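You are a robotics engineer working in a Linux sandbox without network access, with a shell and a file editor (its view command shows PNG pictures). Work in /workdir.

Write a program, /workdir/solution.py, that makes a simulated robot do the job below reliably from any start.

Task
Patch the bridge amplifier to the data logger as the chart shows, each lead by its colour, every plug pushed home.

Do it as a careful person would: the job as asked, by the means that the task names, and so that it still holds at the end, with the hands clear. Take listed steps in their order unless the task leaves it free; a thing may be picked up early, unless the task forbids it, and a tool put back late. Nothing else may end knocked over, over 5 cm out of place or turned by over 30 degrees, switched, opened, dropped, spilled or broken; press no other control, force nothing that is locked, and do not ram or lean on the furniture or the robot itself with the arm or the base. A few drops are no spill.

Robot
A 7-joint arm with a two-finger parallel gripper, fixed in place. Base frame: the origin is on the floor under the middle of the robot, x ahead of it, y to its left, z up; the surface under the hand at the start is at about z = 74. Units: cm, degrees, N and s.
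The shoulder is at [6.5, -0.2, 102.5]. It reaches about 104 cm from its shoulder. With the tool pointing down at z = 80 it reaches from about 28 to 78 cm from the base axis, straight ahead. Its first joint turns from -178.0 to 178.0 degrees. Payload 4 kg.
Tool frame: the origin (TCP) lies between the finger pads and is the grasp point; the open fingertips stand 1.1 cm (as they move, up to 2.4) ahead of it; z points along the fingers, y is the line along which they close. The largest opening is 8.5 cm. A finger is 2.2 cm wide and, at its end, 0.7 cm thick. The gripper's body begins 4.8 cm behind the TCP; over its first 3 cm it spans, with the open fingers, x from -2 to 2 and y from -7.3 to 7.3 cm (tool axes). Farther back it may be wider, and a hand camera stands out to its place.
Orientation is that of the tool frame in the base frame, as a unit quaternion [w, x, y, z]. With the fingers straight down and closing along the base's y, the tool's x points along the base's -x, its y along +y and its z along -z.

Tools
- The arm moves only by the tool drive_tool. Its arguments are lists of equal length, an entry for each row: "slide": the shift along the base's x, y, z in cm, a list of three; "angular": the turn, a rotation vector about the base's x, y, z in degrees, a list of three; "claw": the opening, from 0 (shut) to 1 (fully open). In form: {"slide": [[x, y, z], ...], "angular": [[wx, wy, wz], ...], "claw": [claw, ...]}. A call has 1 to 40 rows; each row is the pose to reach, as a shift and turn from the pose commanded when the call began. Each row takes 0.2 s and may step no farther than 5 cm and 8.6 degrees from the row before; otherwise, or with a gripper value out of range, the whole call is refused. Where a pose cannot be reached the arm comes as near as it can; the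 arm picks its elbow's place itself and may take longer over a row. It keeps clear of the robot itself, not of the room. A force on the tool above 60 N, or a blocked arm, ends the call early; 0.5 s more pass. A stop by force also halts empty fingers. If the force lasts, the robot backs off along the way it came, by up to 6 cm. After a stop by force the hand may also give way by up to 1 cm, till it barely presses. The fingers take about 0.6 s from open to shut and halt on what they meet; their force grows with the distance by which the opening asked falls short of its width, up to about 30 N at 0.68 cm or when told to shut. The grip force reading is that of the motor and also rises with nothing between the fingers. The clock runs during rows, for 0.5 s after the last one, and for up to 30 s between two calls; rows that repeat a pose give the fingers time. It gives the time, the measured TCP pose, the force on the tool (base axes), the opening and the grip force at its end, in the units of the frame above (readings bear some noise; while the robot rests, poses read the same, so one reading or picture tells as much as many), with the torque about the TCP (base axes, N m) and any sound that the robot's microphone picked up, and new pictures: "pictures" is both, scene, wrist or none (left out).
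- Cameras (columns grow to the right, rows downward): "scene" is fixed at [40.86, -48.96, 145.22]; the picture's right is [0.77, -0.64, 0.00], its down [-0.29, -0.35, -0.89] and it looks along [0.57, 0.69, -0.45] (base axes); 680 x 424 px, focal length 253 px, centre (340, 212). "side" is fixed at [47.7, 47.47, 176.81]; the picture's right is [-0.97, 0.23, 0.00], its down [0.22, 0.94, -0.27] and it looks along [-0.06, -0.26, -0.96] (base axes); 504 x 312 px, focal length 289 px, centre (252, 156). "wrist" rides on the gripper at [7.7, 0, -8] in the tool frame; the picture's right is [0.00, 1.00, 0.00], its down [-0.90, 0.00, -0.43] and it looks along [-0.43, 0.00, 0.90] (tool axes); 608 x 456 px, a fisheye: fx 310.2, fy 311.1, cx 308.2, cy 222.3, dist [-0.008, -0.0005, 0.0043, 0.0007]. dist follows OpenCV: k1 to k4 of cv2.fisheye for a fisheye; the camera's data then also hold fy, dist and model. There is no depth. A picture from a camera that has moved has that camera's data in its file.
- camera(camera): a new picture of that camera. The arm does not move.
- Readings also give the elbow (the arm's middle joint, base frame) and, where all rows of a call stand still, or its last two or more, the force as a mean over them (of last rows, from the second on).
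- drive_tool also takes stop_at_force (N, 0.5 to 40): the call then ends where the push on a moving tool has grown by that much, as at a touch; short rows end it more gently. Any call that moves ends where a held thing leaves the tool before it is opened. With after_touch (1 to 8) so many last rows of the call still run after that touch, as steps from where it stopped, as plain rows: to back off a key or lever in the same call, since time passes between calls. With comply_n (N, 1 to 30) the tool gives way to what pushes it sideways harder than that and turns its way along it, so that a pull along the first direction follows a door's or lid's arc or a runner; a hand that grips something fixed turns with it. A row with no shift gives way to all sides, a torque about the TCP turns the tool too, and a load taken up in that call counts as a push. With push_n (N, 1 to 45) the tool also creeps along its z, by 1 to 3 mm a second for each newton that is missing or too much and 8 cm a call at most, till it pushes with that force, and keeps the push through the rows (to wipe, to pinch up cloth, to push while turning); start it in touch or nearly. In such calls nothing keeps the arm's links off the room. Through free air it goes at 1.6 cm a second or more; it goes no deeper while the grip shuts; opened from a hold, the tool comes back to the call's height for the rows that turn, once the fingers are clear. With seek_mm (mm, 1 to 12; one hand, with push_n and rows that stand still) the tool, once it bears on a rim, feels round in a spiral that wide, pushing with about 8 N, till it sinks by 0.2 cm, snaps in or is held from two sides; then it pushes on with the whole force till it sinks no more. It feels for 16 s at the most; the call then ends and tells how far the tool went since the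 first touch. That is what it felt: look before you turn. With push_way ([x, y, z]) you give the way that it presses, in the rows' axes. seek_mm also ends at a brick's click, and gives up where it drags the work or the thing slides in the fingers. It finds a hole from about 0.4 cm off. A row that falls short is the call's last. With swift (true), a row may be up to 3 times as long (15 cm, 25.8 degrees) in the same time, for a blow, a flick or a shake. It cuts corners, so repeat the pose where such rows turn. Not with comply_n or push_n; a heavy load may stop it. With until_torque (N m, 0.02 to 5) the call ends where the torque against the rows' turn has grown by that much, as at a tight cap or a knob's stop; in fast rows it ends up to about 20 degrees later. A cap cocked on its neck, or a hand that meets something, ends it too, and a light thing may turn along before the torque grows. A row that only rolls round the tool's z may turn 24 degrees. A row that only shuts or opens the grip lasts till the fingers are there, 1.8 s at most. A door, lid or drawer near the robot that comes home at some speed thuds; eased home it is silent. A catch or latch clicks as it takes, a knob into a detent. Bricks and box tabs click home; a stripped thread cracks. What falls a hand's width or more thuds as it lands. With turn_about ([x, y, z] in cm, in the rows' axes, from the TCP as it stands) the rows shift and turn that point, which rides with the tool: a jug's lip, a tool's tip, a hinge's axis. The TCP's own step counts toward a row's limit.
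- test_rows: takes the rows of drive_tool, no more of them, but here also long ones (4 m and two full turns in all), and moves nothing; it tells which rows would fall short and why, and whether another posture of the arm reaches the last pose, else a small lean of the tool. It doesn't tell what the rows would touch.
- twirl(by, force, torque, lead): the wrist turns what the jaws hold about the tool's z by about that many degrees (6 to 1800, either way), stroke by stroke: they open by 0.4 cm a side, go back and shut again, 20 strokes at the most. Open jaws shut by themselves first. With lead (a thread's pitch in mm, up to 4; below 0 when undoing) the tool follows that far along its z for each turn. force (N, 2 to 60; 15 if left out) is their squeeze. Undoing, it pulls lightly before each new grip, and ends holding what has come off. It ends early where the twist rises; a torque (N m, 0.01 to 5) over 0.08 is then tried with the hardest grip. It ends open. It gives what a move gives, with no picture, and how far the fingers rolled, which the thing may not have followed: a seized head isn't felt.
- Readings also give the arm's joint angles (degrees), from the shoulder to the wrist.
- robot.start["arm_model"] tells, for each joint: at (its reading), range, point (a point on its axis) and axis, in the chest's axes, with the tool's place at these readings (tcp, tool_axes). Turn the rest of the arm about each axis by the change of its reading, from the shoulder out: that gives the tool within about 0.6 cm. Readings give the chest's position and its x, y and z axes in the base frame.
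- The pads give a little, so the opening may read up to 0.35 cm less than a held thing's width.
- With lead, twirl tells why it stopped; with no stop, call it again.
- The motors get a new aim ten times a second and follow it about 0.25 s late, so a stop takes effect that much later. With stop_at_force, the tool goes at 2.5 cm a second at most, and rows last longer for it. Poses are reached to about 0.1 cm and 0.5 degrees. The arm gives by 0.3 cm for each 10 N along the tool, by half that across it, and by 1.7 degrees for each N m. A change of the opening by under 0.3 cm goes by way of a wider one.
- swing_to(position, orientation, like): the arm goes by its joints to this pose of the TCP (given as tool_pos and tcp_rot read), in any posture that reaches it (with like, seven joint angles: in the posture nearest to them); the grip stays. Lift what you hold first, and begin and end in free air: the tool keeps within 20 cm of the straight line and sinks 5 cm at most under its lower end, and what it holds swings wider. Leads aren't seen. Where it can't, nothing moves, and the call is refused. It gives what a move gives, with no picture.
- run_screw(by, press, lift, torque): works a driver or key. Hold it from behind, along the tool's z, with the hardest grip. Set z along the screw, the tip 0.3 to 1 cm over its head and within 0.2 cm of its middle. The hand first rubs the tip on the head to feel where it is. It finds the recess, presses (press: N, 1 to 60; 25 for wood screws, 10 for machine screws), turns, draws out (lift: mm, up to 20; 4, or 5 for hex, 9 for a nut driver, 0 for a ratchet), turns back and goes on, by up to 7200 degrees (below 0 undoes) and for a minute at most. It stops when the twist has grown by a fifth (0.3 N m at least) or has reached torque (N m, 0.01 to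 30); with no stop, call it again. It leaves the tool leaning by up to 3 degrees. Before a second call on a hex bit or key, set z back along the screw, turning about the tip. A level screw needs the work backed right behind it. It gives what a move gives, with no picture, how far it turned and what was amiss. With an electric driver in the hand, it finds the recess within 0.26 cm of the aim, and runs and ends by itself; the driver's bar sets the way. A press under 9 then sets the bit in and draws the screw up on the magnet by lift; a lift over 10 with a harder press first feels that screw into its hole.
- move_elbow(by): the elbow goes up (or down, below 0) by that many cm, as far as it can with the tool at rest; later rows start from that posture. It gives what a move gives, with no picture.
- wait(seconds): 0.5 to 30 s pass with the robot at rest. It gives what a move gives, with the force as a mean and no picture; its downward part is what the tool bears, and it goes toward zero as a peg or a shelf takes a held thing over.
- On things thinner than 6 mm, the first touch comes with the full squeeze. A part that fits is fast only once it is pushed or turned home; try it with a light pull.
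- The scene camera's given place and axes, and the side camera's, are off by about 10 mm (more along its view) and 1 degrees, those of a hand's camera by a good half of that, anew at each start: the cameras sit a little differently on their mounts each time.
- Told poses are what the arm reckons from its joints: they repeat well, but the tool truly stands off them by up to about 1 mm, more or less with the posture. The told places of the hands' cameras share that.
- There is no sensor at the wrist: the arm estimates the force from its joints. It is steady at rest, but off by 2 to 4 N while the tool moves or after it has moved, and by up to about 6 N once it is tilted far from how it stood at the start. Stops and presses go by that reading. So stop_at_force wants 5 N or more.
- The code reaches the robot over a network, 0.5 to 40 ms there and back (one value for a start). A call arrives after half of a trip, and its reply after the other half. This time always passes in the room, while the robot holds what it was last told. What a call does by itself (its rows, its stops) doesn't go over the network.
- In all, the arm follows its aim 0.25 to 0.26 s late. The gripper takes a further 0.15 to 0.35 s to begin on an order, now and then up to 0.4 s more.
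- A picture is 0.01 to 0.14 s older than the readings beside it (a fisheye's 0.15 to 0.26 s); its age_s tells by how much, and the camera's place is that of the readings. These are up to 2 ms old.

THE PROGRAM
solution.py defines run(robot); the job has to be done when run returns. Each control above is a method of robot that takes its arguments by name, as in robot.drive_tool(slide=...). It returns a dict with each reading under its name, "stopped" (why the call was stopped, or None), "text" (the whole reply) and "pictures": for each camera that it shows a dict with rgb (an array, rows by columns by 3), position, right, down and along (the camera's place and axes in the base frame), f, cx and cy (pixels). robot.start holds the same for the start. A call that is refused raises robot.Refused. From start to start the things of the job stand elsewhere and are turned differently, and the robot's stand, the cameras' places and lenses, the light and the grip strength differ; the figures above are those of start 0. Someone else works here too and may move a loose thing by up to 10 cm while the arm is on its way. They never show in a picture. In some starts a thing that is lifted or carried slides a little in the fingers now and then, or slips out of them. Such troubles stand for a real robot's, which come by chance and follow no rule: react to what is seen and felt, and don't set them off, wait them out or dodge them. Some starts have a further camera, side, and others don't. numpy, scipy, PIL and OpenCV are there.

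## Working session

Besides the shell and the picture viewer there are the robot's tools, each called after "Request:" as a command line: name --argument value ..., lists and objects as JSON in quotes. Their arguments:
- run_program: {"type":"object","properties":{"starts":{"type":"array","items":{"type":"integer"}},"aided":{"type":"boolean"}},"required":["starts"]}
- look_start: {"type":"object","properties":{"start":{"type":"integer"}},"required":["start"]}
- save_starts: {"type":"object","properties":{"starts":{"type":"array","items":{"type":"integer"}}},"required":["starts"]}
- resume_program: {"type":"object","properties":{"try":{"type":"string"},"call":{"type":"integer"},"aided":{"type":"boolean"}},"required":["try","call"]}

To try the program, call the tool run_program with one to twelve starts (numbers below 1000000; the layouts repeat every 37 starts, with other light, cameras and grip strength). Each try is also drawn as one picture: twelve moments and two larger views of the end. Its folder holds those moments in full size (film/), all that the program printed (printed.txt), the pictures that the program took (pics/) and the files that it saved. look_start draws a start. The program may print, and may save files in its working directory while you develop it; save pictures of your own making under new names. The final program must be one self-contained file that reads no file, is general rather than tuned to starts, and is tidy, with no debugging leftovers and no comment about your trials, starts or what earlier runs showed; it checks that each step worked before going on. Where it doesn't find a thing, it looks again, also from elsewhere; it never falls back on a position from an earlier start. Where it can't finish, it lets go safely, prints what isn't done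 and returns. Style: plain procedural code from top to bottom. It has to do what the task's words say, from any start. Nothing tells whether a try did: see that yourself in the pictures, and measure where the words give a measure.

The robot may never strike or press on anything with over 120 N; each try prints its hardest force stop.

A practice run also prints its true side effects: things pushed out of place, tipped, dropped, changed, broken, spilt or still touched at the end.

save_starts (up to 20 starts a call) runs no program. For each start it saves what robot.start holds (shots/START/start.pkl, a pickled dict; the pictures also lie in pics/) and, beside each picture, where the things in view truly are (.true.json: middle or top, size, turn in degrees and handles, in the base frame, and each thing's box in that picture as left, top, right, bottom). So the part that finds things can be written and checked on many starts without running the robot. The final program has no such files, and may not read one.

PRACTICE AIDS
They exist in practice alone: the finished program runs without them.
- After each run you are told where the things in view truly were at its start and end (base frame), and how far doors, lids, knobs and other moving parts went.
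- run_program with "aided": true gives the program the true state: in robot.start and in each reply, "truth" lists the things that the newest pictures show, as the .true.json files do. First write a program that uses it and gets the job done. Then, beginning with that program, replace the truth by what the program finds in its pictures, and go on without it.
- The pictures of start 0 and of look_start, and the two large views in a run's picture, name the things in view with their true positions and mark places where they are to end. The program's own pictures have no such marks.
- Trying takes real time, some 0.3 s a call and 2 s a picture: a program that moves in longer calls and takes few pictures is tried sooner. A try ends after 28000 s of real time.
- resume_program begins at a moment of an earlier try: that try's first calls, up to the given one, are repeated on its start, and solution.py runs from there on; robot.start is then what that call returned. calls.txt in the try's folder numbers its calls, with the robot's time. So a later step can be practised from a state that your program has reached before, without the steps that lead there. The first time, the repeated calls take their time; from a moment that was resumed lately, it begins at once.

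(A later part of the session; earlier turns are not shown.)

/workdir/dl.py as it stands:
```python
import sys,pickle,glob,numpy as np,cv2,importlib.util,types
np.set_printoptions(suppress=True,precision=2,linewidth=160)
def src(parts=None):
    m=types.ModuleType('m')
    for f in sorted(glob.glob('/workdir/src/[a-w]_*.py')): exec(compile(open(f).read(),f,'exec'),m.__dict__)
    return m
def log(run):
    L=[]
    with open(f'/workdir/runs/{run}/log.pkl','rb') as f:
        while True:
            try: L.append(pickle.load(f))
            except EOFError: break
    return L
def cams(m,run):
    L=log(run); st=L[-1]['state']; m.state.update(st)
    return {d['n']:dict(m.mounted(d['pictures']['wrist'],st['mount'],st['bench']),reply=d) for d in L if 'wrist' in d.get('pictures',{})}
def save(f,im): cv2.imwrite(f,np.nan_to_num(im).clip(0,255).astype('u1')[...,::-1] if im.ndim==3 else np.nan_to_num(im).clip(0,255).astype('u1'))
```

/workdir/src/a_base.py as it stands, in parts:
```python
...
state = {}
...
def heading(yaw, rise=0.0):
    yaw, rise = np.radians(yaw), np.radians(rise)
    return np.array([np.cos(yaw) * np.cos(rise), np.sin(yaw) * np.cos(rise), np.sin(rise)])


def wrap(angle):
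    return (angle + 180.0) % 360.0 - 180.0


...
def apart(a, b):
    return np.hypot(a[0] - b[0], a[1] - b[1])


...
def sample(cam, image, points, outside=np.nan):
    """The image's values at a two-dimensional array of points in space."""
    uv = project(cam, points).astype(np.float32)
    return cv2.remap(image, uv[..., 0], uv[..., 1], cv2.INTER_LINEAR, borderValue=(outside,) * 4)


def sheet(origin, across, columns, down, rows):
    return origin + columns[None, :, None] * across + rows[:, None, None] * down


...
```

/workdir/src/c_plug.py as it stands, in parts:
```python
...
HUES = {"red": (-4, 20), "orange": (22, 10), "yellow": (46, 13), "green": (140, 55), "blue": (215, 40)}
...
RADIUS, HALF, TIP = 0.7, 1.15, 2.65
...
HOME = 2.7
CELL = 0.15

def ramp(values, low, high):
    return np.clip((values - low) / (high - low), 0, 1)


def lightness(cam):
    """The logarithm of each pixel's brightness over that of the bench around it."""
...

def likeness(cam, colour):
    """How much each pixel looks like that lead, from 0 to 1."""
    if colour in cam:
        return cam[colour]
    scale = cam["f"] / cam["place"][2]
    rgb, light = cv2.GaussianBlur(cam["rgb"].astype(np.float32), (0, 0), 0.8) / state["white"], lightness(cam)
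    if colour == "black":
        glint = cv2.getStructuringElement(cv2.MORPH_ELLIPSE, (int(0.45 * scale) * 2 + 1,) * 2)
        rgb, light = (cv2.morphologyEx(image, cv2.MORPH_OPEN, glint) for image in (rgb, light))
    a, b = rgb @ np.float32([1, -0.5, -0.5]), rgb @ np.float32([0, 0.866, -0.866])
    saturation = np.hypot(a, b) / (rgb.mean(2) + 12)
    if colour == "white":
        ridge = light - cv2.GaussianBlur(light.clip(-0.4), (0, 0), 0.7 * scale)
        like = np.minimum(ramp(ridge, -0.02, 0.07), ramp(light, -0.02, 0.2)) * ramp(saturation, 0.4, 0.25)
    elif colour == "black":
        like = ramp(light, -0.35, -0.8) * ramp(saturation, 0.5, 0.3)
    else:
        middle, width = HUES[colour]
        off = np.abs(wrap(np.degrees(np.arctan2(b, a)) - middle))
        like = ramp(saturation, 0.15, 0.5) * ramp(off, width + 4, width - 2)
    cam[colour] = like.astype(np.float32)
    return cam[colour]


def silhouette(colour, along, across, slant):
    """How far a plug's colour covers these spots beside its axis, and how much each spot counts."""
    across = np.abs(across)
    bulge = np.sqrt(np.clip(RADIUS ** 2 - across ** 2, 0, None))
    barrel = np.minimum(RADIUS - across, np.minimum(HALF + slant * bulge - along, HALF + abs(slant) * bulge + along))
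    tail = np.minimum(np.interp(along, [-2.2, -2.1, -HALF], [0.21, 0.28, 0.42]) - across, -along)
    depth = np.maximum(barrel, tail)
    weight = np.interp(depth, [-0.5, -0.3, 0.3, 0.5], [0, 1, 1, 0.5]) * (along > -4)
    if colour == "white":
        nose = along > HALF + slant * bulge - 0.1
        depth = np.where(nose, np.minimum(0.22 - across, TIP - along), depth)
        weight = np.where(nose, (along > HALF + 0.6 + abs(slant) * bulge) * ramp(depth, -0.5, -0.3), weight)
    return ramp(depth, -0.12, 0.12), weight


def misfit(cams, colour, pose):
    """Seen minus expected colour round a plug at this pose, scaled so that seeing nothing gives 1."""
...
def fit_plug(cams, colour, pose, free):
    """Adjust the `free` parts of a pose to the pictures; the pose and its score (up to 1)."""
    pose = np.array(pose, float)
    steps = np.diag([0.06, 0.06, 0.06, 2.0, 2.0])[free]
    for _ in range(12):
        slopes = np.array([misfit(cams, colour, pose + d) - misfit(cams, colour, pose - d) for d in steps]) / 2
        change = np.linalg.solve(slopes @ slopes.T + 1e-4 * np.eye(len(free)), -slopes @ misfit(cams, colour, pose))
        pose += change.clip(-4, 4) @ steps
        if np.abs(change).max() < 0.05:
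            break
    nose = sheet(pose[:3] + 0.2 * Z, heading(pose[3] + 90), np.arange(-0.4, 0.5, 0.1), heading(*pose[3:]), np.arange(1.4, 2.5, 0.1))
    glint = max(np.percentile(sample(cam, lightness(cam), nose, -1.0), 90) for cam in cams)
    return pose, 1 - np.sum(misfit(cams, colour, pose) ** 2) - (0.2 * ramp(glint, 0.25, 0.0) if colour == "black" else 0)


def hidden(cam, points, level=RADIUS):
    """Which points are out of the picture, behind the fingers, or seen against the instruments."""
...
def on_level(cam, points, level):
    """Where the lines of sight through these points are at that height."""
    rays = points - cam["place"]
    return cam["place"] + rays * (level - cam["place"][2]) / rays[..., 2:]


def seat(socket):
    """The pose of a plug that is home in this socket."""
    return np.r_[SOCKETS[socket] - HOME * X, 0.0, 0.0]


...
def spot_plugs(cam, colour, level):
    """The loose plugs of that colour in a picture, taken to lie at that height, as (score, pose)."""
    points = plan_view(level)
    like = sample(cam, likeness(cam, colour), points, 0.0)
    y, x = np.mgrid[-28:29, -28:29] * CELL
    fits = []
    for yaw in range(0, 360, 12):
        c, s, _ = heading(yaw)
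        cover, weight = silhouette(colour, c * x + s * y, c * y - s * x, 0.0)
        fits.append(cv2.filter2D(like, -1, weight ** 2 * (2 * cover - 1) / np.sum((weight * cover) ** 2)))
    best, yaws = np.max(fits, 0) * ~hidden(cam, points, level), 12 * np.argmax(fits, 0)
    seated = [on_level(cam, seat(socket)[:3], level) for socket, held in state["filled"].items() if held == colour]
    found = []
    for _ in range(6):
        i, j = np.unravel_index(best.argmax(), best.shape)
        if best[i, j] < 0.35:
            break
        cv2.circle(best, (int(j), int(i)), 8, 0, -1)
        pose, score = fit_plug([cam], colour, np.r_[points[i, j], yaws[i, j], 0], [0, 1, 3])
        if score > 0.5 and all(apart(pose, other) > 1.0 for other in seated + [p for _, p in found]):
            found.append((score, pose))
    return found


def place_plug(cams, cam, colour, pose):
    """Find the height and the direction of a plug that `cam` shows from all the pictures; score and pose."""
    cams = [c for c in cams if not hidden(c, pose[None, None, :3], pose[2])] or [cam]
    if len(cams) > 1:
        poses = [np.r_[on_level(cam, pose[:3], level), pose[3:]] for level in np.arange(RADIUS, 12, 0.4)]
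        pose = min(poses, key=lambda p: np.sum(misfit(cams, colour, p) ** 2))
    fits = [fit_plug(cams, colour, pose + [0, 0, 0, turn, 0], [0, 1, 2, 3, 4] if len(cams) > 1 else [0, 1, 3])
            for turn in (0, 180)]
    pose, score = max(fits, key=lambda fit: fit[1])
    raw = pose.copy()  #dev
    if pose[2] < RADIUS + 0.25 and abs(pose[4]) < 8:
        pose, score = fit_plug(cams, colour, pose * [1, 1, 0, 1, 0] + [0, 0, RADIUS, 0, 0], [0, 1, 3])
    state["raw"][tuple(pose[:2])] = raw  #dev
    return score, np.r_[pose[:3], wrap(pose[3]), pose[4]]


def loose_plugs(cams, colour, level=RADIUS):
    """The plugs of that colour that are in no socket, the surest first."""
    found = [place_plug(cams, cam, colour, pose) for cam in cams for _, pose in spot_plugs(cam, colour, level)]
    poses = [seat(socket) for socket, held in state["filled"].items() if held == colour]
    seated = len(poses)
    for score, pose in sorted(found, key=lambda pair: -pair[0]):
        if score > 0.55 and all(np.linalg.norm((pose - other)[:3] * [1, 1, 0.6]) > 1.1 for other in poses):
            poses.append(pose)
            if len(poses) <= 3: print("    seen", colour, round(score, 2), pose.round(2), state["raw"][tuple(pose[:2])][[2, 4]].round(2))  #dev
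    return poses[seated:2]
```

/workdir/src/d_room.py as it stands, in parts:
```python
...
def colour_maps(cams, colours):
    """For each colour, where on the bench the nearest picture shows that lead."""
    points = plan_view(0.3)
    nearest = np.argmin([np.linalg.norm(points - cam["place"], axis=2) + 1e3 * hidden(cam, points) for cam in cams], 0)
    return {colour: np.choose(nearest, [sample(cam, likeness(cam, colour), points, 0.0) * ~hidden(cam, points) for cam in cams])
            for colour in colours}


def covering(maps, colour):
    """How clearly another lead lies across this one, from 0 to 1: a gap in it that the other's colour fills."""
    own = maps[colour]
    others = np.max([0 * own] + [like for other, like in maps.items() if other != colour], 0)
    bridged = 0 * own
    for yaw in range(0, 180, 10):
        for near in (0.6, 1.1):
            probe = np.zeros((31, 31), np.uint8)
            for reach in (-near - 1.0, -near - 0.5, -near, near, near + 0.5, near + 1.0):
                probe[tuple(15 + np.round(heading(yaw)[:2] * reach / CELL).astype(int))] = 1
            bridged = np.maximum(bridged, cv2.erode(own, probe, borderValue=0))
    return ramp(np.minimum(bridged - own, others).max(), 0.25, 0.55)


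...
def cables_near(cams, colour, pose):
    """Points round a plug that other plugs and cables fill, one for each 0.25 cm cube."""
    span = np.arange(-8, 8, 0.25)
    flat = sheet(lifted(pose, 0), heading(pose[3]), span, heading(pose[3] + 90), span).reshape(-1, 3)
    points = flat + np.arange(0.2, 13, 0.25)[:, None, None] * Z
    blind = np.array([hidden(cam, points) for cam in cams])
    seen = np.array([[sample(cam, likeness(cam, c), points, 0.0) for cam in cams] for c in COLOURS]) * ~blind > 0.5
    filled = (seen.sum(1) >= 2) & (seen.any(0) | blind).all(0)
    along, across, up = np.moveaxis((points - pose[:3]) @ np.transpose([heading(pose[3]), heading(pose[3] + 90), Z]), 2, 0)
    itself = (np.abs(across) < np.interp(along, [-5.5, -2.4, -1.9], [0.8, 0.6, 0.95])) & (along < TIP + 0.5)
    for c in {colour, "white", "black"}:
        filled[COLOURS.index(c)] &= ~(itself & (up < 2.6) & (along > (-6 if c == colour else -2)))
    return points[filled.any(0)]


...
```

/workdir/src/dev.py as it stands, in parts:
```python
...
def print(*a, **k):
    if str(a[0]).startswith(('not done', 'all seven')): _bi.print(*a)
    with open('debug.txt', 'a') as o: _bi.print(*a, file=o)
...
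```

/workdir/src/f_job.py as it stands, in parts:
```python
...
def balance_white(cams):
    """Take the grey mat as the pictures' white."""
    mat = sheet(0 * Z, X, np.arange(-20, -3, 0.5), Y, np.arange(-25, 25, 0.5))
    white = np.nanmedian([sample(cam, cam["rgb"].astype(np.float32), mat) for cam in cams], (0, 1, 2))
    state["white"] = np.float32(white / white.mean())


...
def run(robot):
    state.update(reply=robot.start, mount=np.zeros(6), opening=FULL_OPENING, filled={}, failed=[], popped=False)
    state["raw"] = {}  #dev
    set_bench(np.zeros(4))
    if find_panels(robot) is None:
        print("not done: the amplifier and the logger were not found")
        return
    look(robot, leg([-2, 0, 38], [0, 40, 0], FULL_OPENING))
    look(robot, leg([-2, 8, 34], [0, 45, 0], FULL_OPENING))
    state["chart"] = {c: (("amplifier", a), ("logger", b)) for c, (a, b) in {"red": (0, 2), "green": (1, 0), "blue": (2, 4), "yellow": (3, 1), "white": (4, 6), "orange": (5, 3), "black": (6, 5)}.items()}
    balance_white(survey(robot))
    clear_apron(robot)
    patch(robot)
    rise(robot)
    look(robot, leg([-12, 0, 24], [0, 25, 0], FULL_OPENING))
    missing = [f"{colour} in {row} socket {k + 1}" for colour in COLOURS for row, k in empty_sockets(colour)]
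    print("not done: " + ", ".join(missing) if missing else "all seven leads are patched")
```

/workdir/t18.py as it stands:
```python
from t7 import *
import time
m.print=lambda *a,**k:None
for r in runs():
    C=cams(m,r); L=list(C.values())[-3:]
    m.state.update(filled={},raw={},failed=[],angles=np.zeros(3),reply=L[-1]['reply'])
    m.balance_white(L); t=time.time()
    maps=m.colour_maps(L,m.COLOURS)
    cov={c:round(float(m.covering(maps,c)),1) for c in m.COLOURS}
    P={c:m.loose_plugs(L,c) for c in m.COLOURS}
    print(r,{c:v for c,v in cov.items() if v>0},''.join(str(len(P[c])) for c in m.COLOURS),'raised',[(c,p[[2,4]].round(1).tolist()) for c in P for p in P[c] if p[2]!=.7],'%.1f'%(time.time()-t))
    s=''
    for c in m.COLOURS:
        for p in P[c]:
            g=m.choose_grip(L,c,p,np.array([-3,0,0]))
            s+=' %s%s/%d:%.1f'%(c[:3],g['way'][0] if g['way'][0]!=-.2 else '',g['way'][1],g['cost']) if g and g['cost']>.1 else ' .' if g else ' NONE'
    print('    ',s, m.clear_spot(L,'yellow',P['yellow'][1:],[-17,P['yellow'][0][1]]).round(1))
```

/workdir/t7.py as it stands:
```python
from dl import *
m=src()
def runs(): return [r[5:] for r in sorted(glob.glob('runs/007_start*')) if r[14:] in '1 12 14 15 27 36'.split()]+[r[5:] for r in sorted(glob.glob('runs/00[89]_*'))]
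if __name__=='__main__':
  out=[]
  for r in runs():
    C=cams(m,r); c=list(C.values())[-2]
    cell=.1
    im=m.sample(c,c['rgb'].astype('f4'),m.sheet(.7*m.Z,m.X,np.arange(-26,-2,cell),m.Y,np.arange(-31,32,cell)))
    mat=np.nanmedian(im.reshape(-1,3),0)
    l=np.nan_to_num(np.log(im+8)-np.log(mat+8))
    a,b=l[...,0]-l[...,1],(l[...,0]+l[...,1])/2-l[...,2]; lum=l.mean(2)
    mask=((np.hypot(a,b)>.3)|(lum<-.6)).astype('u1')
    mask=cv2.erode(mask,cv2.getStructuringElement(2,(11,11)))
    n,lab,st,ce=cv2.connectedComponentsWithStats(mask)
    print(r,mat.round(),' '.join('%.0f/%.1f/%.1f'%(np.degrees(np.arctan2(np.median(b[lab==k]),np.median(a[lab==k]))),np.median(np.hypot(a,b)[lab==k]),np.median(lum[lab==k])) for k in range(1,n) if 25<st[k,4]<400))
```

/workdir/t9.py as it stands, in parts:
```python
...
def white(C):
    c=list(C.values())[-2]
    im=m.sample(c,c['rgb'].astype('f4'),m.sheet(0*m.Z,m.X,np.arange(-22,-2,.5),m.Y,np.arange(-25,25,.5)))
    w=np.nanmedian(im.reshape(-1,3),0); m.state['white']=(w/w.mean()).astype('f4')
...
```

View /workdir/v/a.png

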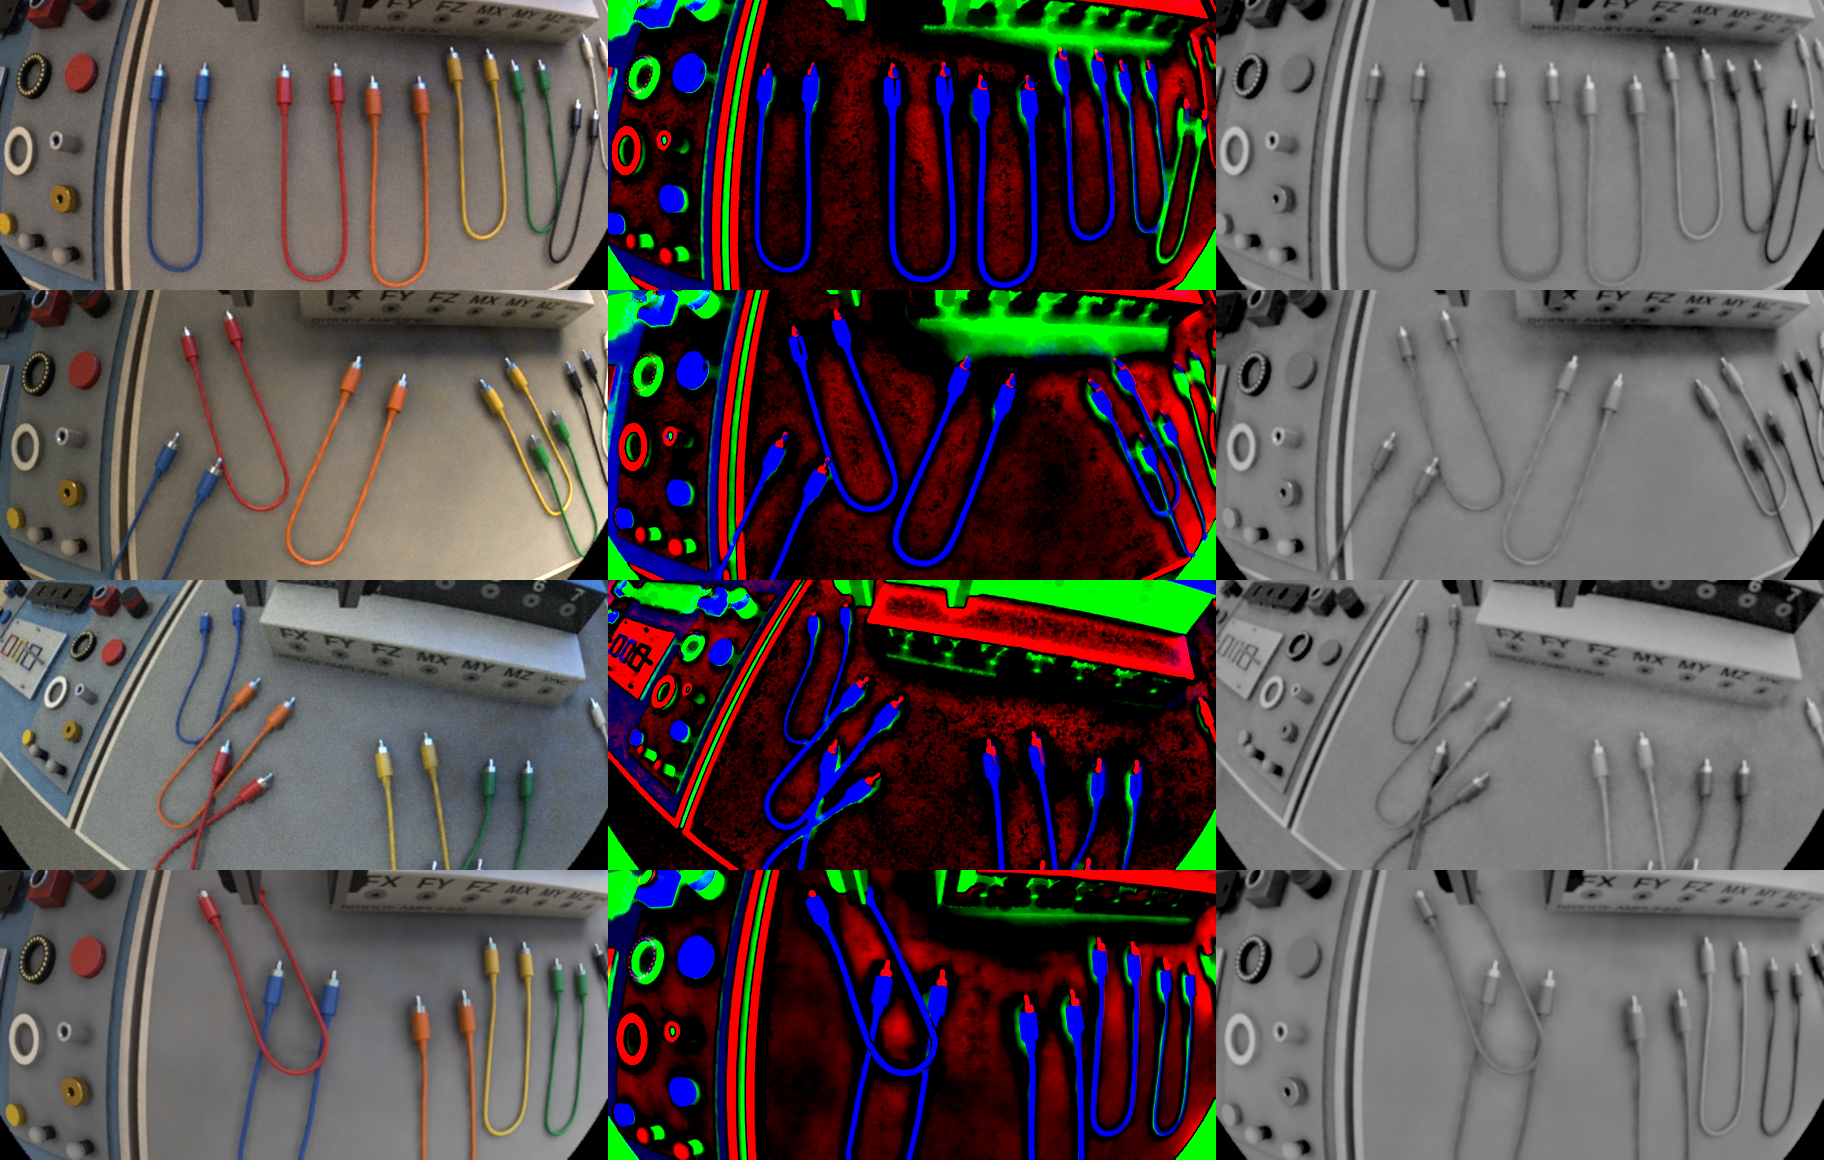

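```bash
cd /workdir && cat > t19.py <<'E'
from t7 import *
m.print=lambda *a,**k:None
out=[]
def strands(cam,colour):
    scale=cam["f"]/cam["place"][2]; light=m.lightness(cam)
    disc=lambda cm: cv2.getStructuringElement(cv2.MORPH_ELLIPSE,(int(cm*scale/2)*2+1,)*2)
    coloured=cv2.dilate(np.max([m.likeness(cam,c) for c in m.HUES],0),disc(0.5))
    if colour=='white':
        ridge=cv2.morphologyEx(light,cv2.MORPH_TOPHAT,disc(1.0))
        like=np.minimum(m.ramp(ridge,.1,.25),m.likeness(cam,'white'))
    else:
        ridge=cv2.morphologyEx(light,cv2.MORPH_BLACKHAT,disc(1.8))
        like=np.minimum(m.ramp(ridge,.3,.6),m.ramp(light,-.5,-.8))
    return like*m.ramp(coloured,.6,.3)
for r in sys.argv[1:]:
    C=cams(m,r); L=list(C.values())[-3:]
    m.state.update(filled={},raw={},failed=[],angles=np.zeros(3),reply=L[-1]['reply'])
    m.balance_white(L); c=min(L,key=lambda c:c['place'][1])
    im=c['rgb'].astype('f4'); im*=110/np.median(im[:200])
    row=[im,np.dstack([strands(c,'white'),strands(c,'black'),np.max([m.likeness(c,k) for k in m.HUES],0)])*255]
    out.append(np.hstack([a[:290,90:540][::-1,::-1] for a in row]))
save('v/a.png',np.vstack([np.hstack(out[i:i+2]) for i in range(0,len(out),2)]))
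E
python t19.py 007_start36 008_start2 008_start28 009_start29 007_start12 007_start15 009_start34 009_start5
```

```text
(no output)
```

View /workdir/v/a.png

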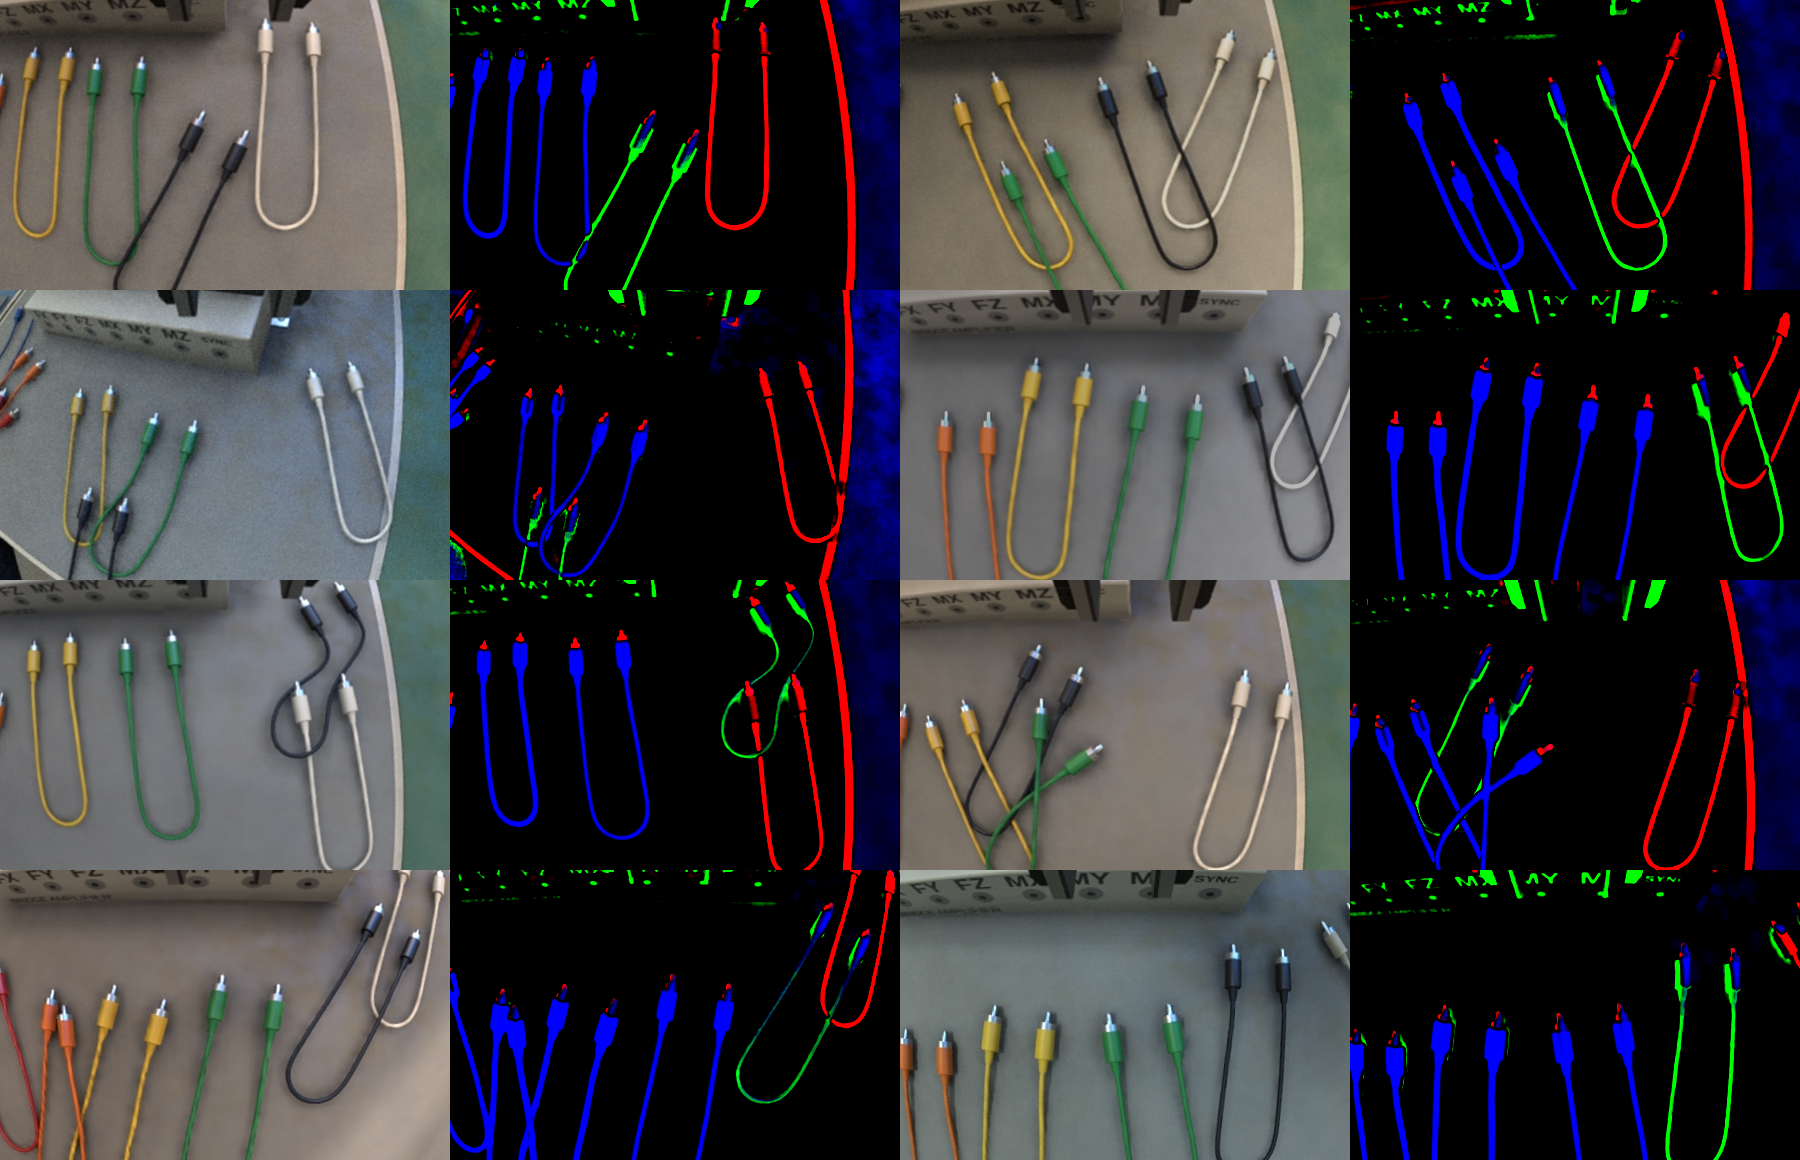

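```bash
cd /workdir && python - <<'E'
s=open('src/c_plug.py').read()
s=s.replace('''def likeness(cam, colour):''','''def disc(cam, size):
    """A round brush that is about `size` cm wide on the bench."""
    return cv2.getStructuringElement(cv2.MORPH_ELLIPSE, (int(size / 2 * cam["f"] / cam["place"][2]) * 2 + 1,) * 2)


def likeness(cam, colour):''')
s=s.replace('''    scale = cam["f"] / cam["place"][2]
    rgb, light''','''    rgb, light''')
s=s.replace('''        glint = cv2.getStructuringElement(cv2.MORPH_ELLIPSE, (int(0.45 * scale) * 2 + 1,) * 2)
        rgb, light = (cv2.morphologyEx(image, cv2.MORPH_OPEN, glint) for image in (rgb, light))''','''        rgb, light = (cv2.morphologyEx(image, cv2.MORPH_OPEN, disc(cam, 0.9)) for image in (rgb, light))''')
s=s.replace('(0, 0), 0.7 * scale)','(0, 0), 0.7 * cam["f"] / cam["place"][2])')
s=s.replace('''        like = ramp(saturation, 0.15, 0.5) * ramp(off''','''        like = ramp(saturation - 0.12 * (colour == "blue"), 0.15, 0.5) * ramp(off''')
s=s.replace('''def silhouette(''','''def strands(cam, colour):
    """Like `likeness`, but without the shadows and bright patches that pass for black and white."""
    if colour in HUES:
        return likeness(cam, colour)
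    if (colour, "strands") not in cam:
        light = lightness(cam)
        if colour == "white":
            like = np.minimum(ramp(cv2.morphologyEx(light, cv2.MORPH_TOPHAT, disc(cam, 1.8)), 0.1, 0.25), likeness(cam, colour))
        else:
            like = np.minimum(ramp(cv2.morphologyEx(light, cv2.MORPH_BLACKHAT, disc(cam, 1.8)), 0.3, 0.55), ramp(light, -0.45, -0.75))
        coloured = cv2.dilate(np.max([likeness(cam, other) for other in HUES], 0), disc(cam, 0.5))
        cam[colour, "strands"] = like * ramp(coloured, 0.6, 0.3)
    return cam[colour, "strands"]


def silhouette(''')
s=s.replace('CELL = 0.15','CELL = 0.2').replace('np.mgrid[-28:29, -28:29]','np.mgrid[-21:22, -21:22]').replace('range(0, 360, 12)','range(0, 360, 15)').replace('12 * np.argmax','15 * np.argmax').replace('(int(j), int(i)), 8, 0','(int(j), int(i)), 6, 0')
a=s.index('    seated = [on_level')
s=s[:a]+'''    found = []
    while len(found) < 5 and best.max() > 0.4:
        i, j = np.unravel_index(best.argmax(), best.shape)
        found.append((best[i, j], np.r_[points[i, j], yaws[i, j], 0]))
        cv2.circle(best, (int(j), int(i)), 7, 0, -1)
    return found


def place_plug(cams, cam, colour, pose):
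    """Fit a plug that `cam` shows to all the pictures, lying flat unless it is clearly raised; pose and score."""
    pose = max((fit_plug([cam], colour, pose + [0, 0, 0, turn, 0], [0, 1, 3]) for turn in (0, 180)), key=lambda fit: fit[1])[0]
    cams = [other for other in cams if other is cam or not hidden(other, pose[None, None, :3], pose[2])]
    if len(cams) == 1:
        return fit_plug(cams, colour, pose, [0, 1, 3])
    poses = [np.r_[on_level(cam, pose[:3], level), pose[3:]] for level in np.arange(RADIUS, 12, 0.5)]
    flat = fit_plug(cams, colour, poses[0], [0, 1, 3])
    free = fit_plug(cams, colour, min(poses, key=lambda p: np.sum(misfit(cams, colour, p) ** 2)), [0, 1, 2, 3, 4])
    state["raw"] = (free[0][[2, 4]].round(2), round(flat[1], 2), round(free[1], 2))  #dev
    return free if free[0][2] > RADIUS + 0.2 and free[1] > flat[1] + 0.02 else flat


def loose_plugs(cams, colour, level=RADIUS):
    """The plugs of that colour that are in no socket, the surest first."""
    seated = [seat(socket) for socket, held in state["filled"].items() if held == colour]
    hints = [(score, pose, cam) for cam in cams for score, pose in spot_plugs(cam, colour, level)]
    found = []
    for hint, pose, cam in sorted(hints, key=lambda hint: -hint[0]):
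        if sum(score > hint for _, score in found) + len(seated) >= 2:
            break
        known = seated + [other for other, _ in found]
        if any(apart(pose, on_level(cam, other[:3], level)) < 1.2 for other in known):
            continue
        pose, score = place_plug(cams, cam, colour, pose)
        pose[3] = wrap(pose[3])
        if score > 0.55 and all(np.linalg.norm((pose - other)[:3]) > 1.2 for other in known):
            found.append((pose, score))
            print("    seen", colour, round(score, 2), pose.round(2), *state["raw"])  #dev
    return [pose for pose, _ in sorted(found, key=lambda fit: -fit[1])][:2 - len(seated)]
'''
s=s.replace('for _ in range(12):','for _ in range(8):').replace('np.abs(change).max() < 0.05','np.abs(change).max() < 0.1')
open('src/c_plug.py','w').write(s)
s=open('src/d_room.py').read()
s=s.replace('likeness(','strands(').replace('(31, 31)','(25, 25)').replace('15 + np.round','12 + np.round')
s=s.replace('''    nearest = np.argmin([np.linalg.norm(points - cam["place"], axis=2) + 1e3 * hidden(cam, points) for cam in cams], 0)
    return {colour: np.choose(nearest, [sample(cam, strands(cam, colour), points, 0.0) * ~hidden(cam, points) for cam in cams])
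            for colour in colours}''','''    ranges = np.array([np.linalg.norm(points - cam["place"], axis=2) + 1e3 * hidden(cam, points) for cam in cams])
    shown = (ranges.min(0) < 1e3) & (np.abs(points[..., 1]) < 31.5)
    return {colour: shown * np.choose(ranges.argmin(0), [sample(cam, strands(cam, colour), points, 0.0) for cam in cams])
            for colour in colours}''')
s=s.replace('''    for c in {colour, "white", "black"}:''','''    for c in {colour, "white", "black", "blue"}:''')
open('src/d_room.py','w').write(s)
E
sed -i 's/state\["raw"\] = {}/state["raw"] = ()/' src/f_job.py; python t18.py 2>&1 | cut -c1-330
```

```text
007_start1 {'red': 1.0, 'orange': 1.0, 'blue': 0.5, 'black': 1.0} 2222222 raised [('red', [0.7, 0.0]), ('orange', [0.7, 0.0]), ('orange', [0.7, 0.0]), ('yellow', [0.7, 0.0]), ('yellow', [0.7, 0.0]), ('green', [0.7, 0.0]), ('green', [0.7, 0.0]), ('blue', [0.7, 0.0]), ('blue', [0.7, 0.0]), ('white', [1.0, 1.4]), ('black', [0.7, 0.
      . . ora2.8/0:1.2 ora2.8/0:1.2 yel2.8/0:0.4 yel2.8/0:0.9 gre0.4/0:0.2 gre0.4/-12:0.2 blu4.2/12:2.1 blu-2.8/0:0.6 whi-2.8/0:0.4 . bla4.2/0:1.0 bla1.5/0:1.2 [-17.    0.6   0.3]
007_start12 {'red': 1.0, 'orange': 0.1, 'white': 0.7, 'black': 0.2} 2222221 raised [('red', [0.7, 0.0]), ('red', [0.7, 0.0]), ('orange', [0.7, 0.0]), ('orange', [0.7, 0.0]), ('yellow', [0.7, 0.0]), ('yellow', [0.7, 0.0]), ('green', [0.7, 0.0]), ('green', [0.7, 0.0]), ('blue', [0.7, 0.0]), ('blue', [0.7, 0.0]), ('white', [0.7, 0.
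      red-2.8/-12:0.5 red4.2/0:1.0 ora2.8/0:0.5 ora2.8/0:0.6 . yel0.4/0:0.1 gre1.5/0:0.5 gre1.5/0:0.3 blu0.4/0:0.4 blu1.5/0:0.3 whi-2.8/0:0.5 whi2.8/0:1.1 bla1.5/0:0.3 [-17.    3.    0.3]
007_start14 {'red': 0.1, 'orange': 0.1, 'blue': 1.0, 'black': 0.2} 1222222 raised [('orange', [0.7, 0.0]), ('orange', [0.7, 0.0]), ('yellow', [0.7, 0.0]), ('yellow', [0.7, 0.0]), ('green', [0.7, 0.0]), ('green', [0.7, 0.0]), ('blue', [0.7, 0.0]), ('blue', [0.7, 0.0]), ('black', [0.7, 0.0]), ('black', [0.7, 0.0])] 7.6
      . ora2.8/0:0.4 ora2.8/0:0.7 . yel/0:0.2 gre2.8/0:0.4 gre4.2/0:0.6 blu-2.8/0:0.7 blu4.2/12:1.7 . whi-3.4/12:2.6 bla4.2/0:0.9 bla-4.0/0:0.6 [-18.    2.    0.3]
007_start15 {'yellow': 1.0, 'green': 0.4, 'black': 0.4} 2222222 raised [('red', [0.7, 0.0]), ('red', [0.7, 0.0]), ('orange', [0.7, 0.0]), ('orange', [0.7, 0.0]), ('yellow', [0.7, 0.0]), ('yellow', [0.7, 0.0]), ('green', [0.7, 0.0]), ('green', [0.7, 0.0]), ('blue', [0.7, 0.0]), ('blue', [0.7, 0.0]), ('white', [0.7, 0.0]), ('black
      red1.5/0:0.9 red1.5/12:0.4 ora2.8/0:1.0 ora2.8/0:1.0 yel2.8/0:0.7 yel2.8/0:0.4 gre/0:0.4 gre0.4/0:0.2 blu2.8/0:0.8 blu-2.8/0:0.6 whi1.5/0:0.3 . . . [-17.    2.4   0.3]
007_start27 {'orange': 0.8, 'yellow': 1.0, 'black': 0.2} 2222222 raised [('red', [0.7, 0.0]), ('red', [0.7, 0.0]), ('orange', [0.7, 0.0]), ('orange', [0.7, 0.0]), ('yellow', [0.7, 0.0]), ('yellow', [0.7, 0.0]), ('green', [0.7, 0.0]), ('green', [0.7, 0.0]), ('blue', [0.7, 0.0]), ('white', [0.7, 0.0]), ('black', [0.7, 0.0]), ('bla
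      red1.5/0:0.7 red1.5/0:0.8 ora4.2/0:0.9 ora2.8/0:0.8 . . gre2.8/0:0.5 gre2.8/0:0.5 blu-3.4/12:4.0 . whi-2.8/0:0.7 whi4.2/0:0.8 bla0.4/0:0.5 bla-2.8/0:0.4 [-17.   -2.2   0.3]
007_start36 {'red': 0.3, 'orange': 1.0} 2222222 raised [('red', [0.7, 0.0]), ('red', [0.7, 0.0]), ('orange', [0.7, 0.0]), ('orange', [0.7, 0.0]), ('yellow', [0.7, 0.0]), ('yellow', [0.7, 0.0]), ('green', [0.7, 0.0]), ('green', [0.7, 0.0]), ('blue', [0.7, 0.0]), ('white', [0.7, 0.0]), ('white', [0.7, 0.0]), ('black', [0.7, 0.0]),
      red1.5/0:0.3 red1.5/0:0.7 ora2.8/0:1.1 ora2.8/0:1.9 yel0.4/0:0.2 yel0.4/0:0.1 gre1.5/0:0.6 gre0.4/-12:0.3 . blu1.5/0:0.5 whi0.4/-24:0.5 whi1.5/0:0.2 bla2.8/0:0.6 bla-0.8/0:0.6 [-17.   -1.8   0.3]
008_start16 {} 2222222 raised [('red', [0.7, 0.0]), ('red', [0.7, 0.0]), ('orange', [0.7, 0.0]), ('orange', [0.7, 0.0]), ('yellow', [0.7, 0.0]), ('yellow', [0.7, 0.0]), ('green', [0.7, 0.0]), ('green', [0.7, 0.0]), ('blue', [0.7, 0.0]), ('blue', [0.7, 0.0]), ('white', [0.7, 0.0]), ('white', [0.7, 0.0]), ('black', [0.7, 0.0]), ('
      red1.5/0:0.8 red1.5/0:0.5 ora2.8/0:0.5 ora2.8/0:0.8 yel1.5/-12:0.7 yel2.8/0:0.8 gre2.8/0:0.6 gre2.8/0:0.3 blu2.8/0:1.0 blu-4.0/12:1.6 whi-4.0/12:1.6 whi2.8/0:0.6 . bla2.8/0:1.7 [-17.   -1.4   0.3]
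008_start18 {'red': 1.0, 'orange': 1.0, 'yellow': 1.0, 'blue': 1.0, 'white': 1.0} 2222222 raised [('red', [0.7, 0.0]), ('red', [0.7, 0.0]), ('orange', [0.7, 0.0]), ('orange', [0.7, 0.0]), ('yellow', [0.7, 0.0]), ('yellow', [0.7, 0.0]), ('green', [0.7, 0.0]), ('green', [0.7, 0.0]), ('white', [0.7, 0.0]), ('black', [0.7, 0.0]), ('
      red0.4/12:0.5 red1.5/0:0.7 ora-2.8/0:1.7 ora2.8/0:1.0 yel1.5/0:0.3 yel0.4/0:0.3 gre1.5/0:0.3 gre1.5/0:0.5 . NONE . . bla4.2/0:0.6 bla/0:0.2 [-18.4   1.6   0.3]
008_start2 {'red': 0.1, 'orange': 0.5, 'white': 1.0, 'black': 0.4} 2222222 raised [('red', [0.7, 0.0]), ('red', [0.7, 0.0]), ('orange', [0.7, 0.0]), ('orange', [0.7, 0.0]), ('yellow', [0.7, 0.0]), ('yellow', [0.7, 0.0]), ('green', [0.7, 0.0]), ('green', [0.7, 0.0]), ('white', [0.7, 0.0]), ('black', [0.7, 0.0]), ('black', [0.7, 0
      . red1.5/0:0.3 ora0.4/-12:0.4 ora2.8/12:0.4 . . gre1.5/0:0.6 gre0.4/0:1.3 . . . . bla1.5/0:0.4 bla1.5/0:0.4 [-17.8  -2.    0.3]
008_start28 {'red': 0.1, 'orange': 1.0, 'yellow': 0.7, 'green': 0.4, 'black': 1.0} 2222122 raised [('red', [0.7, 0.0]), ('red', [0.7, 0.0]), ('orange', [0.7, 0.0]), ('orange', [0.7, 0.0]), ('yellow', [0.7, 0.0]), ('yellow', [0.7, 0.0]), ('green', [0.7, 0.0]), ('green', [0.7, 0.0]), ('blue', [0.7, 0.0]), ('white', [0.7, 0.0])] 8.
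      red4.2/0:2.1 red2.8/12:1.7 ora-2.8/0:1.0 ora2.8/0:1.4 . . gre1.5/0:0.4 gre1.5/-12:0.7 blu0.4/-12:0.6 whi1.5/0:0.3 . bla-0.8/0:0.1 . [-17.    2.6   0.3]
008_start29 {'blue': 1.0, 'white': 0.9} 2222222 raised [('red', [1.0, 2.5]), ('red', [1.1, 4.5]), ('orange', [0.7, 0.0]), ('orange', [0.7, 0.0]), ('yellow', [0.7, 0.0]), ('yellow', [0.7, 0.0]), ('green', [0.7, 0.0]), ('green', [0.7, 0.0]), ('blue', [0.7, 0.0]), ('blue', [0.7, 0.0]), ('white', [0.7, 0.0]), ('black', [0.7, 0.0]), 
      red4.2/12:2.8 red2.8/0:0.5 ora2.8/0:0.5 ora2.8/0:0.5 . . gre0.4/12:0.3 gre1.5/0:0.7 blu-2.8/0:1.2 blu4.2/0:1.6 . . bla0.4/0:0.2 bla1.5/0:0.4 [-17.   -2.4   0.3]
008_start31 {'red': 0.7, 'orange': 0.8} 2222222 raised [('red', [0.7, 0.0]), ('red', [0.7, 0.0]), ('orange', [0.7, 0.0]), ('orange', [0.7, 0.0]), ('yellow', [0.7, 0.0]), ('yellow', [0.7, 0.0]), ('green', [0.7, 0.0]), ('green', [0.7, 0.0]), ('blue', [0.7, 0.0]), ('white', [1.0, -0.2]), ('black', [0.7, 0.0]), ('black', [0.7, 0.0])
      red-2.8/0:0.5 red-4.0/12:1.5 ora-2.8/0:0.7 ora-2.8/0:0.8 yel1.5/0:0.3 yel4.2/0:1.4 gre2.8/0:0.4 gre2.8/0:0.7 . . whi-2.8/12:0.7 whi-1.6/0:0.4 bla0.4/0:0.4 bla0.4/-12:0.2 [-17.    2.8   0.3]
009_start18 {'orange': 1.0, 'yellow': 1.0, 'blue': 0.2, 'white': 1.0} 2222222 raised [('red', [0.7, 0.0]), ('red', [0.7, 0.0]), ('orange', [0.7, 0.0]), ('orange', [0.7, 0.0]), ('yellow', [0.7, 0.0]), ('yellow', [0.7, 0.0]), ('green', [0.7, 0.0]), ('green', [0.7, 0.0]), ('blue', [0.7, 0.0])] 5.9
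      red1.5/0:0.9 red1.5/0:0.8 ora-2.8/0:1.7 ora2.8/0:1.0 yel1.5/0:0.4 yel1.5/0:0.3 gre0.4/-12:0.2 gre0.4/0:0.5 . NONE . . . . [-17.    1.2   0.3]
009_start25 {} 2222222 raised [('red', [0.7, 0.0]), ('red', [0.7, 0.0]), ('orange', [0.7, 0.0]), ('orange', [0.7, 0.0]), ('yellow', [0.7, 0.0]), ('yellow', [0.7, 0.0]), ('green', [0.7, 0.0]), ('green', [0.7, 0.0]), ('blue', [0.7, 0.0]), ('blue', [0.7, 0.0])] 8.4
      red4.2/0:0.7 red2.8/0:1.2 ora2.8/0:0.4 ora-0.8/0:0.3 yel-4.0/0:0.7 yel4.2/0:0.8 gre0.4/-12:0.3 gre1.5/0:0.8 blu-2.8/0:1.1 blu1.5/0:0.6 . . bla/0:0.1 . [-17.   -2.8   0.3]
009_start28 {'red': 0.3, 'orange': 1.0} 2222121 raised [('red', [0.7, 0.0]), ('red', [0.7, 0.0]), ('orange', [0.7, 0.0]), ('orange', [0.7, 0.0]), ('yellow', [0.7, 0.0]), ('yellow', [0.7, 0.0]), ('green', [0.7, 0.0]), ('green', [0.7, 0.0])] 8.1
      red2.8/-12:1.4 red2.8/-12:1.3 ora2.8/-12:0.7 ora2.8/0:0.5 yel1.5/0:0.2 yel1.5/0:0.2 gre2.8/0:1.2 gre2.8/0:0.5 . . . bla-0.8/0:0.1 [-17.    2.6   0.3]
009_start29 {'red': 1.0, 'blue': 1.0, 'white': 1.0} 2222222 raised [('red', [0.7, 0.0]), ('red', [0.7, 0.0]), ('orange', [0.7, 0.0]), ('orange', [0.7, 0.0]), ('yellow', [0.7, 0.0]), ('yellow', [0.7, 0.0]), ('green', [0.7, 0.0]), ('green', [0.7, 0.0]), ('blue', [0.7, 0.0]), ('blue', [0.7, 0.0]), ('black', [0.7, 0.0]), ('black', [
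      red/0:0.2 red1.5/0:0.3 ora-0.8/0:0.2 ora2.8/0:0.4 . yel0.4/0:0.1 gre/-24:0.3 gre1.5/0:0.6 blu/24:1.1 blu4.2/0:1.4 . whi-0.8/0:0.2 bla-2.8/0:0.4 bla-1.6/0:0.4 [-17.    1.6   0.3]
009_start32 {} 2222222 raised [('red', [0.7, 0.0]), ('red', [0.7, 0.0]), ('orange', [0.7, 0.0]), ('orange', [0.7, 0.0]), ('yellow', [0.7, 0.0]), ('yellow', [0.7, 0.0]), ('green', [0.7, 0.0]), ('green', [0.7, 0.0]), ('blue', [0.7, 0.0]), ('blue', [0.7, 0.0]), ('black', [0.7, 0.0])] 7.0
      red1.5/0:0.4 red0.4/0:0.5 ora2.8/0:0.7 ora2.8/0:0.7 yel0.4/0:0.1 . gre2.8/0:0.5 gre2.8/0:1.0 blu-2.8/0:0.8 blu4.2/0:1.5 . . . bla0.4/12:0.5 [-17.   -2.4   0.3]
009_start34 {'red': 0.1, 'orange': 1.0, 'yellow': 1.0} 2222222 raised [('red', [0.7, 0.0]), ('red', [0.7, 0.0]), ('orange', [0.7, 0.0]), ('orange', [0.7, 0.0]), ('yellow', [0.7, 0.0]), ('yellow', [0.7, 0.0]), ('green', [0.7, 0.0]), ('green', [0.7, 0.0]), ('blue', [0.7, 0.0]), ('black', [0.7, 0.0])] 6.2
      red1.5/0:0.5 red1.5/0:0.3 ora2.8/0:2.0 ora4.2/12:1.5 yel4.2/-12:0.8 yel2.8/-12:0.7 gre2.8/0:0.4 gre2.8/0:0.8 . blu-2.8/0:1.0 . . . bla-0.8/0:0.8 [-17.   -1.4   0.3]
009_start35 {'red': 1.0, 'orange': 1.0, 'blue': 0.9} 2222222 raised [('red', [0.7, 0.0]), ('red', [0.7, 0.0]), ('orange', [0.7, 0.0]), ('orange', [0.7, 0.0]), ('yellow', [0.7, 0.0]), ('yellow', [0.7, 0.0]), ('green', [0.7, 0.0]), ('green', [0.7, 0.0]), ('blue', [0.7, 0.0]), ('blue', [0.7, 0.0]), ('black', [0.7, 0.0])] 7.1
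      red2.8/0:0.7 red4.2/-12:1.9 ora2.8/0:0.9 ora1.5/0:1.9 yel0.4/-24:0.6 yel/0:0.2 gre0.4/-12:0.3 gre1.5/0:0.7 blu1.5/12:0.4 blu1.5/0:0.6 . . bla1.5/0:0.3 . [-17.   -1.4   0.3]
009_start5 {} 2222222 raised [('red', [0.7, 0.0]), ('red', [0.7, 0.0]), ('orange', [0.7, 0.0]), ('orange', [0.7, 0.0]), ('yellow', [0.7, 0.0]), ('yellow', [0.7, 0.0]), ('green', [0.7, 0.0]), ('green', [0.7, 0.0]), ('blue', [0.7, 0.0]), ('black', [0.7, 0.0]), ('black', [0.7, 0.0])] 6.4
      red-4.0/0:1.2 . ora-2.8/-12:1.1 ora4.2/0:0.8 yel2.8/0:0.6 yel2.8/0:0.8 gre2.8/0:1.1 gre-2.8/0:0.5 blu-1.6/-12:0.5 . . . . bla1.5/0:0.3 [-17.    3.6   0.3]
```

```bash
cd /workdir && cat > t20.py <<'E'
from t7 import *
m.print=lambda *a,**k:None
def hullpic(L,c,p):
    V=m.cables_near(L,c,p)-p[:3]*[1,1,0]
    a,b=V@m.heading(p[3]),V@m.heading(p[3]+90)
    span=np.arange(-8,8,.05)
    cam=min(L,key=lambda k:m.apart(k['place'],p))
    im=m.sample(cam,cam['rgb'].astype('f4'),m.sheet(p[:3],-m.heading(p[3]+90),span,-m.heading(p[3]),span),0.0); im=(im*110/np.median(im)).clip(0,255).astype('u1')
    im2=im.copy()
    for i in np.argsort(V[:,2]):
        col=cv2.applyColorMap(np.uint8([[V[i,2]/12*255]]),cv2.COLORMAP_JET)[0,0][::-1]
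        cv2.circle(im2,(int((8-b[i])/.05),int((8-a[i])/.05)),2,col.tolist(),-1)
    return im2
if __name__=='__main__':
  out=[]
  for r in ('009_start25','007_start36'):
    C=cams(m,r); L=list(C.values())[-3:]
    m.state.update(filled={},raw=(),failed=[],angles=np.zeros(3),reply=L[-1]['reply']); m.balance_white(L)
    out.append(np.hstack([hullpic(L,c,m.loose_plugs(L,c)[0]) for c in ('red','orange','green','white')]))
  save('v/a.png',np.vstack(out))
E
python t20.py
```

```text
(no output)
```

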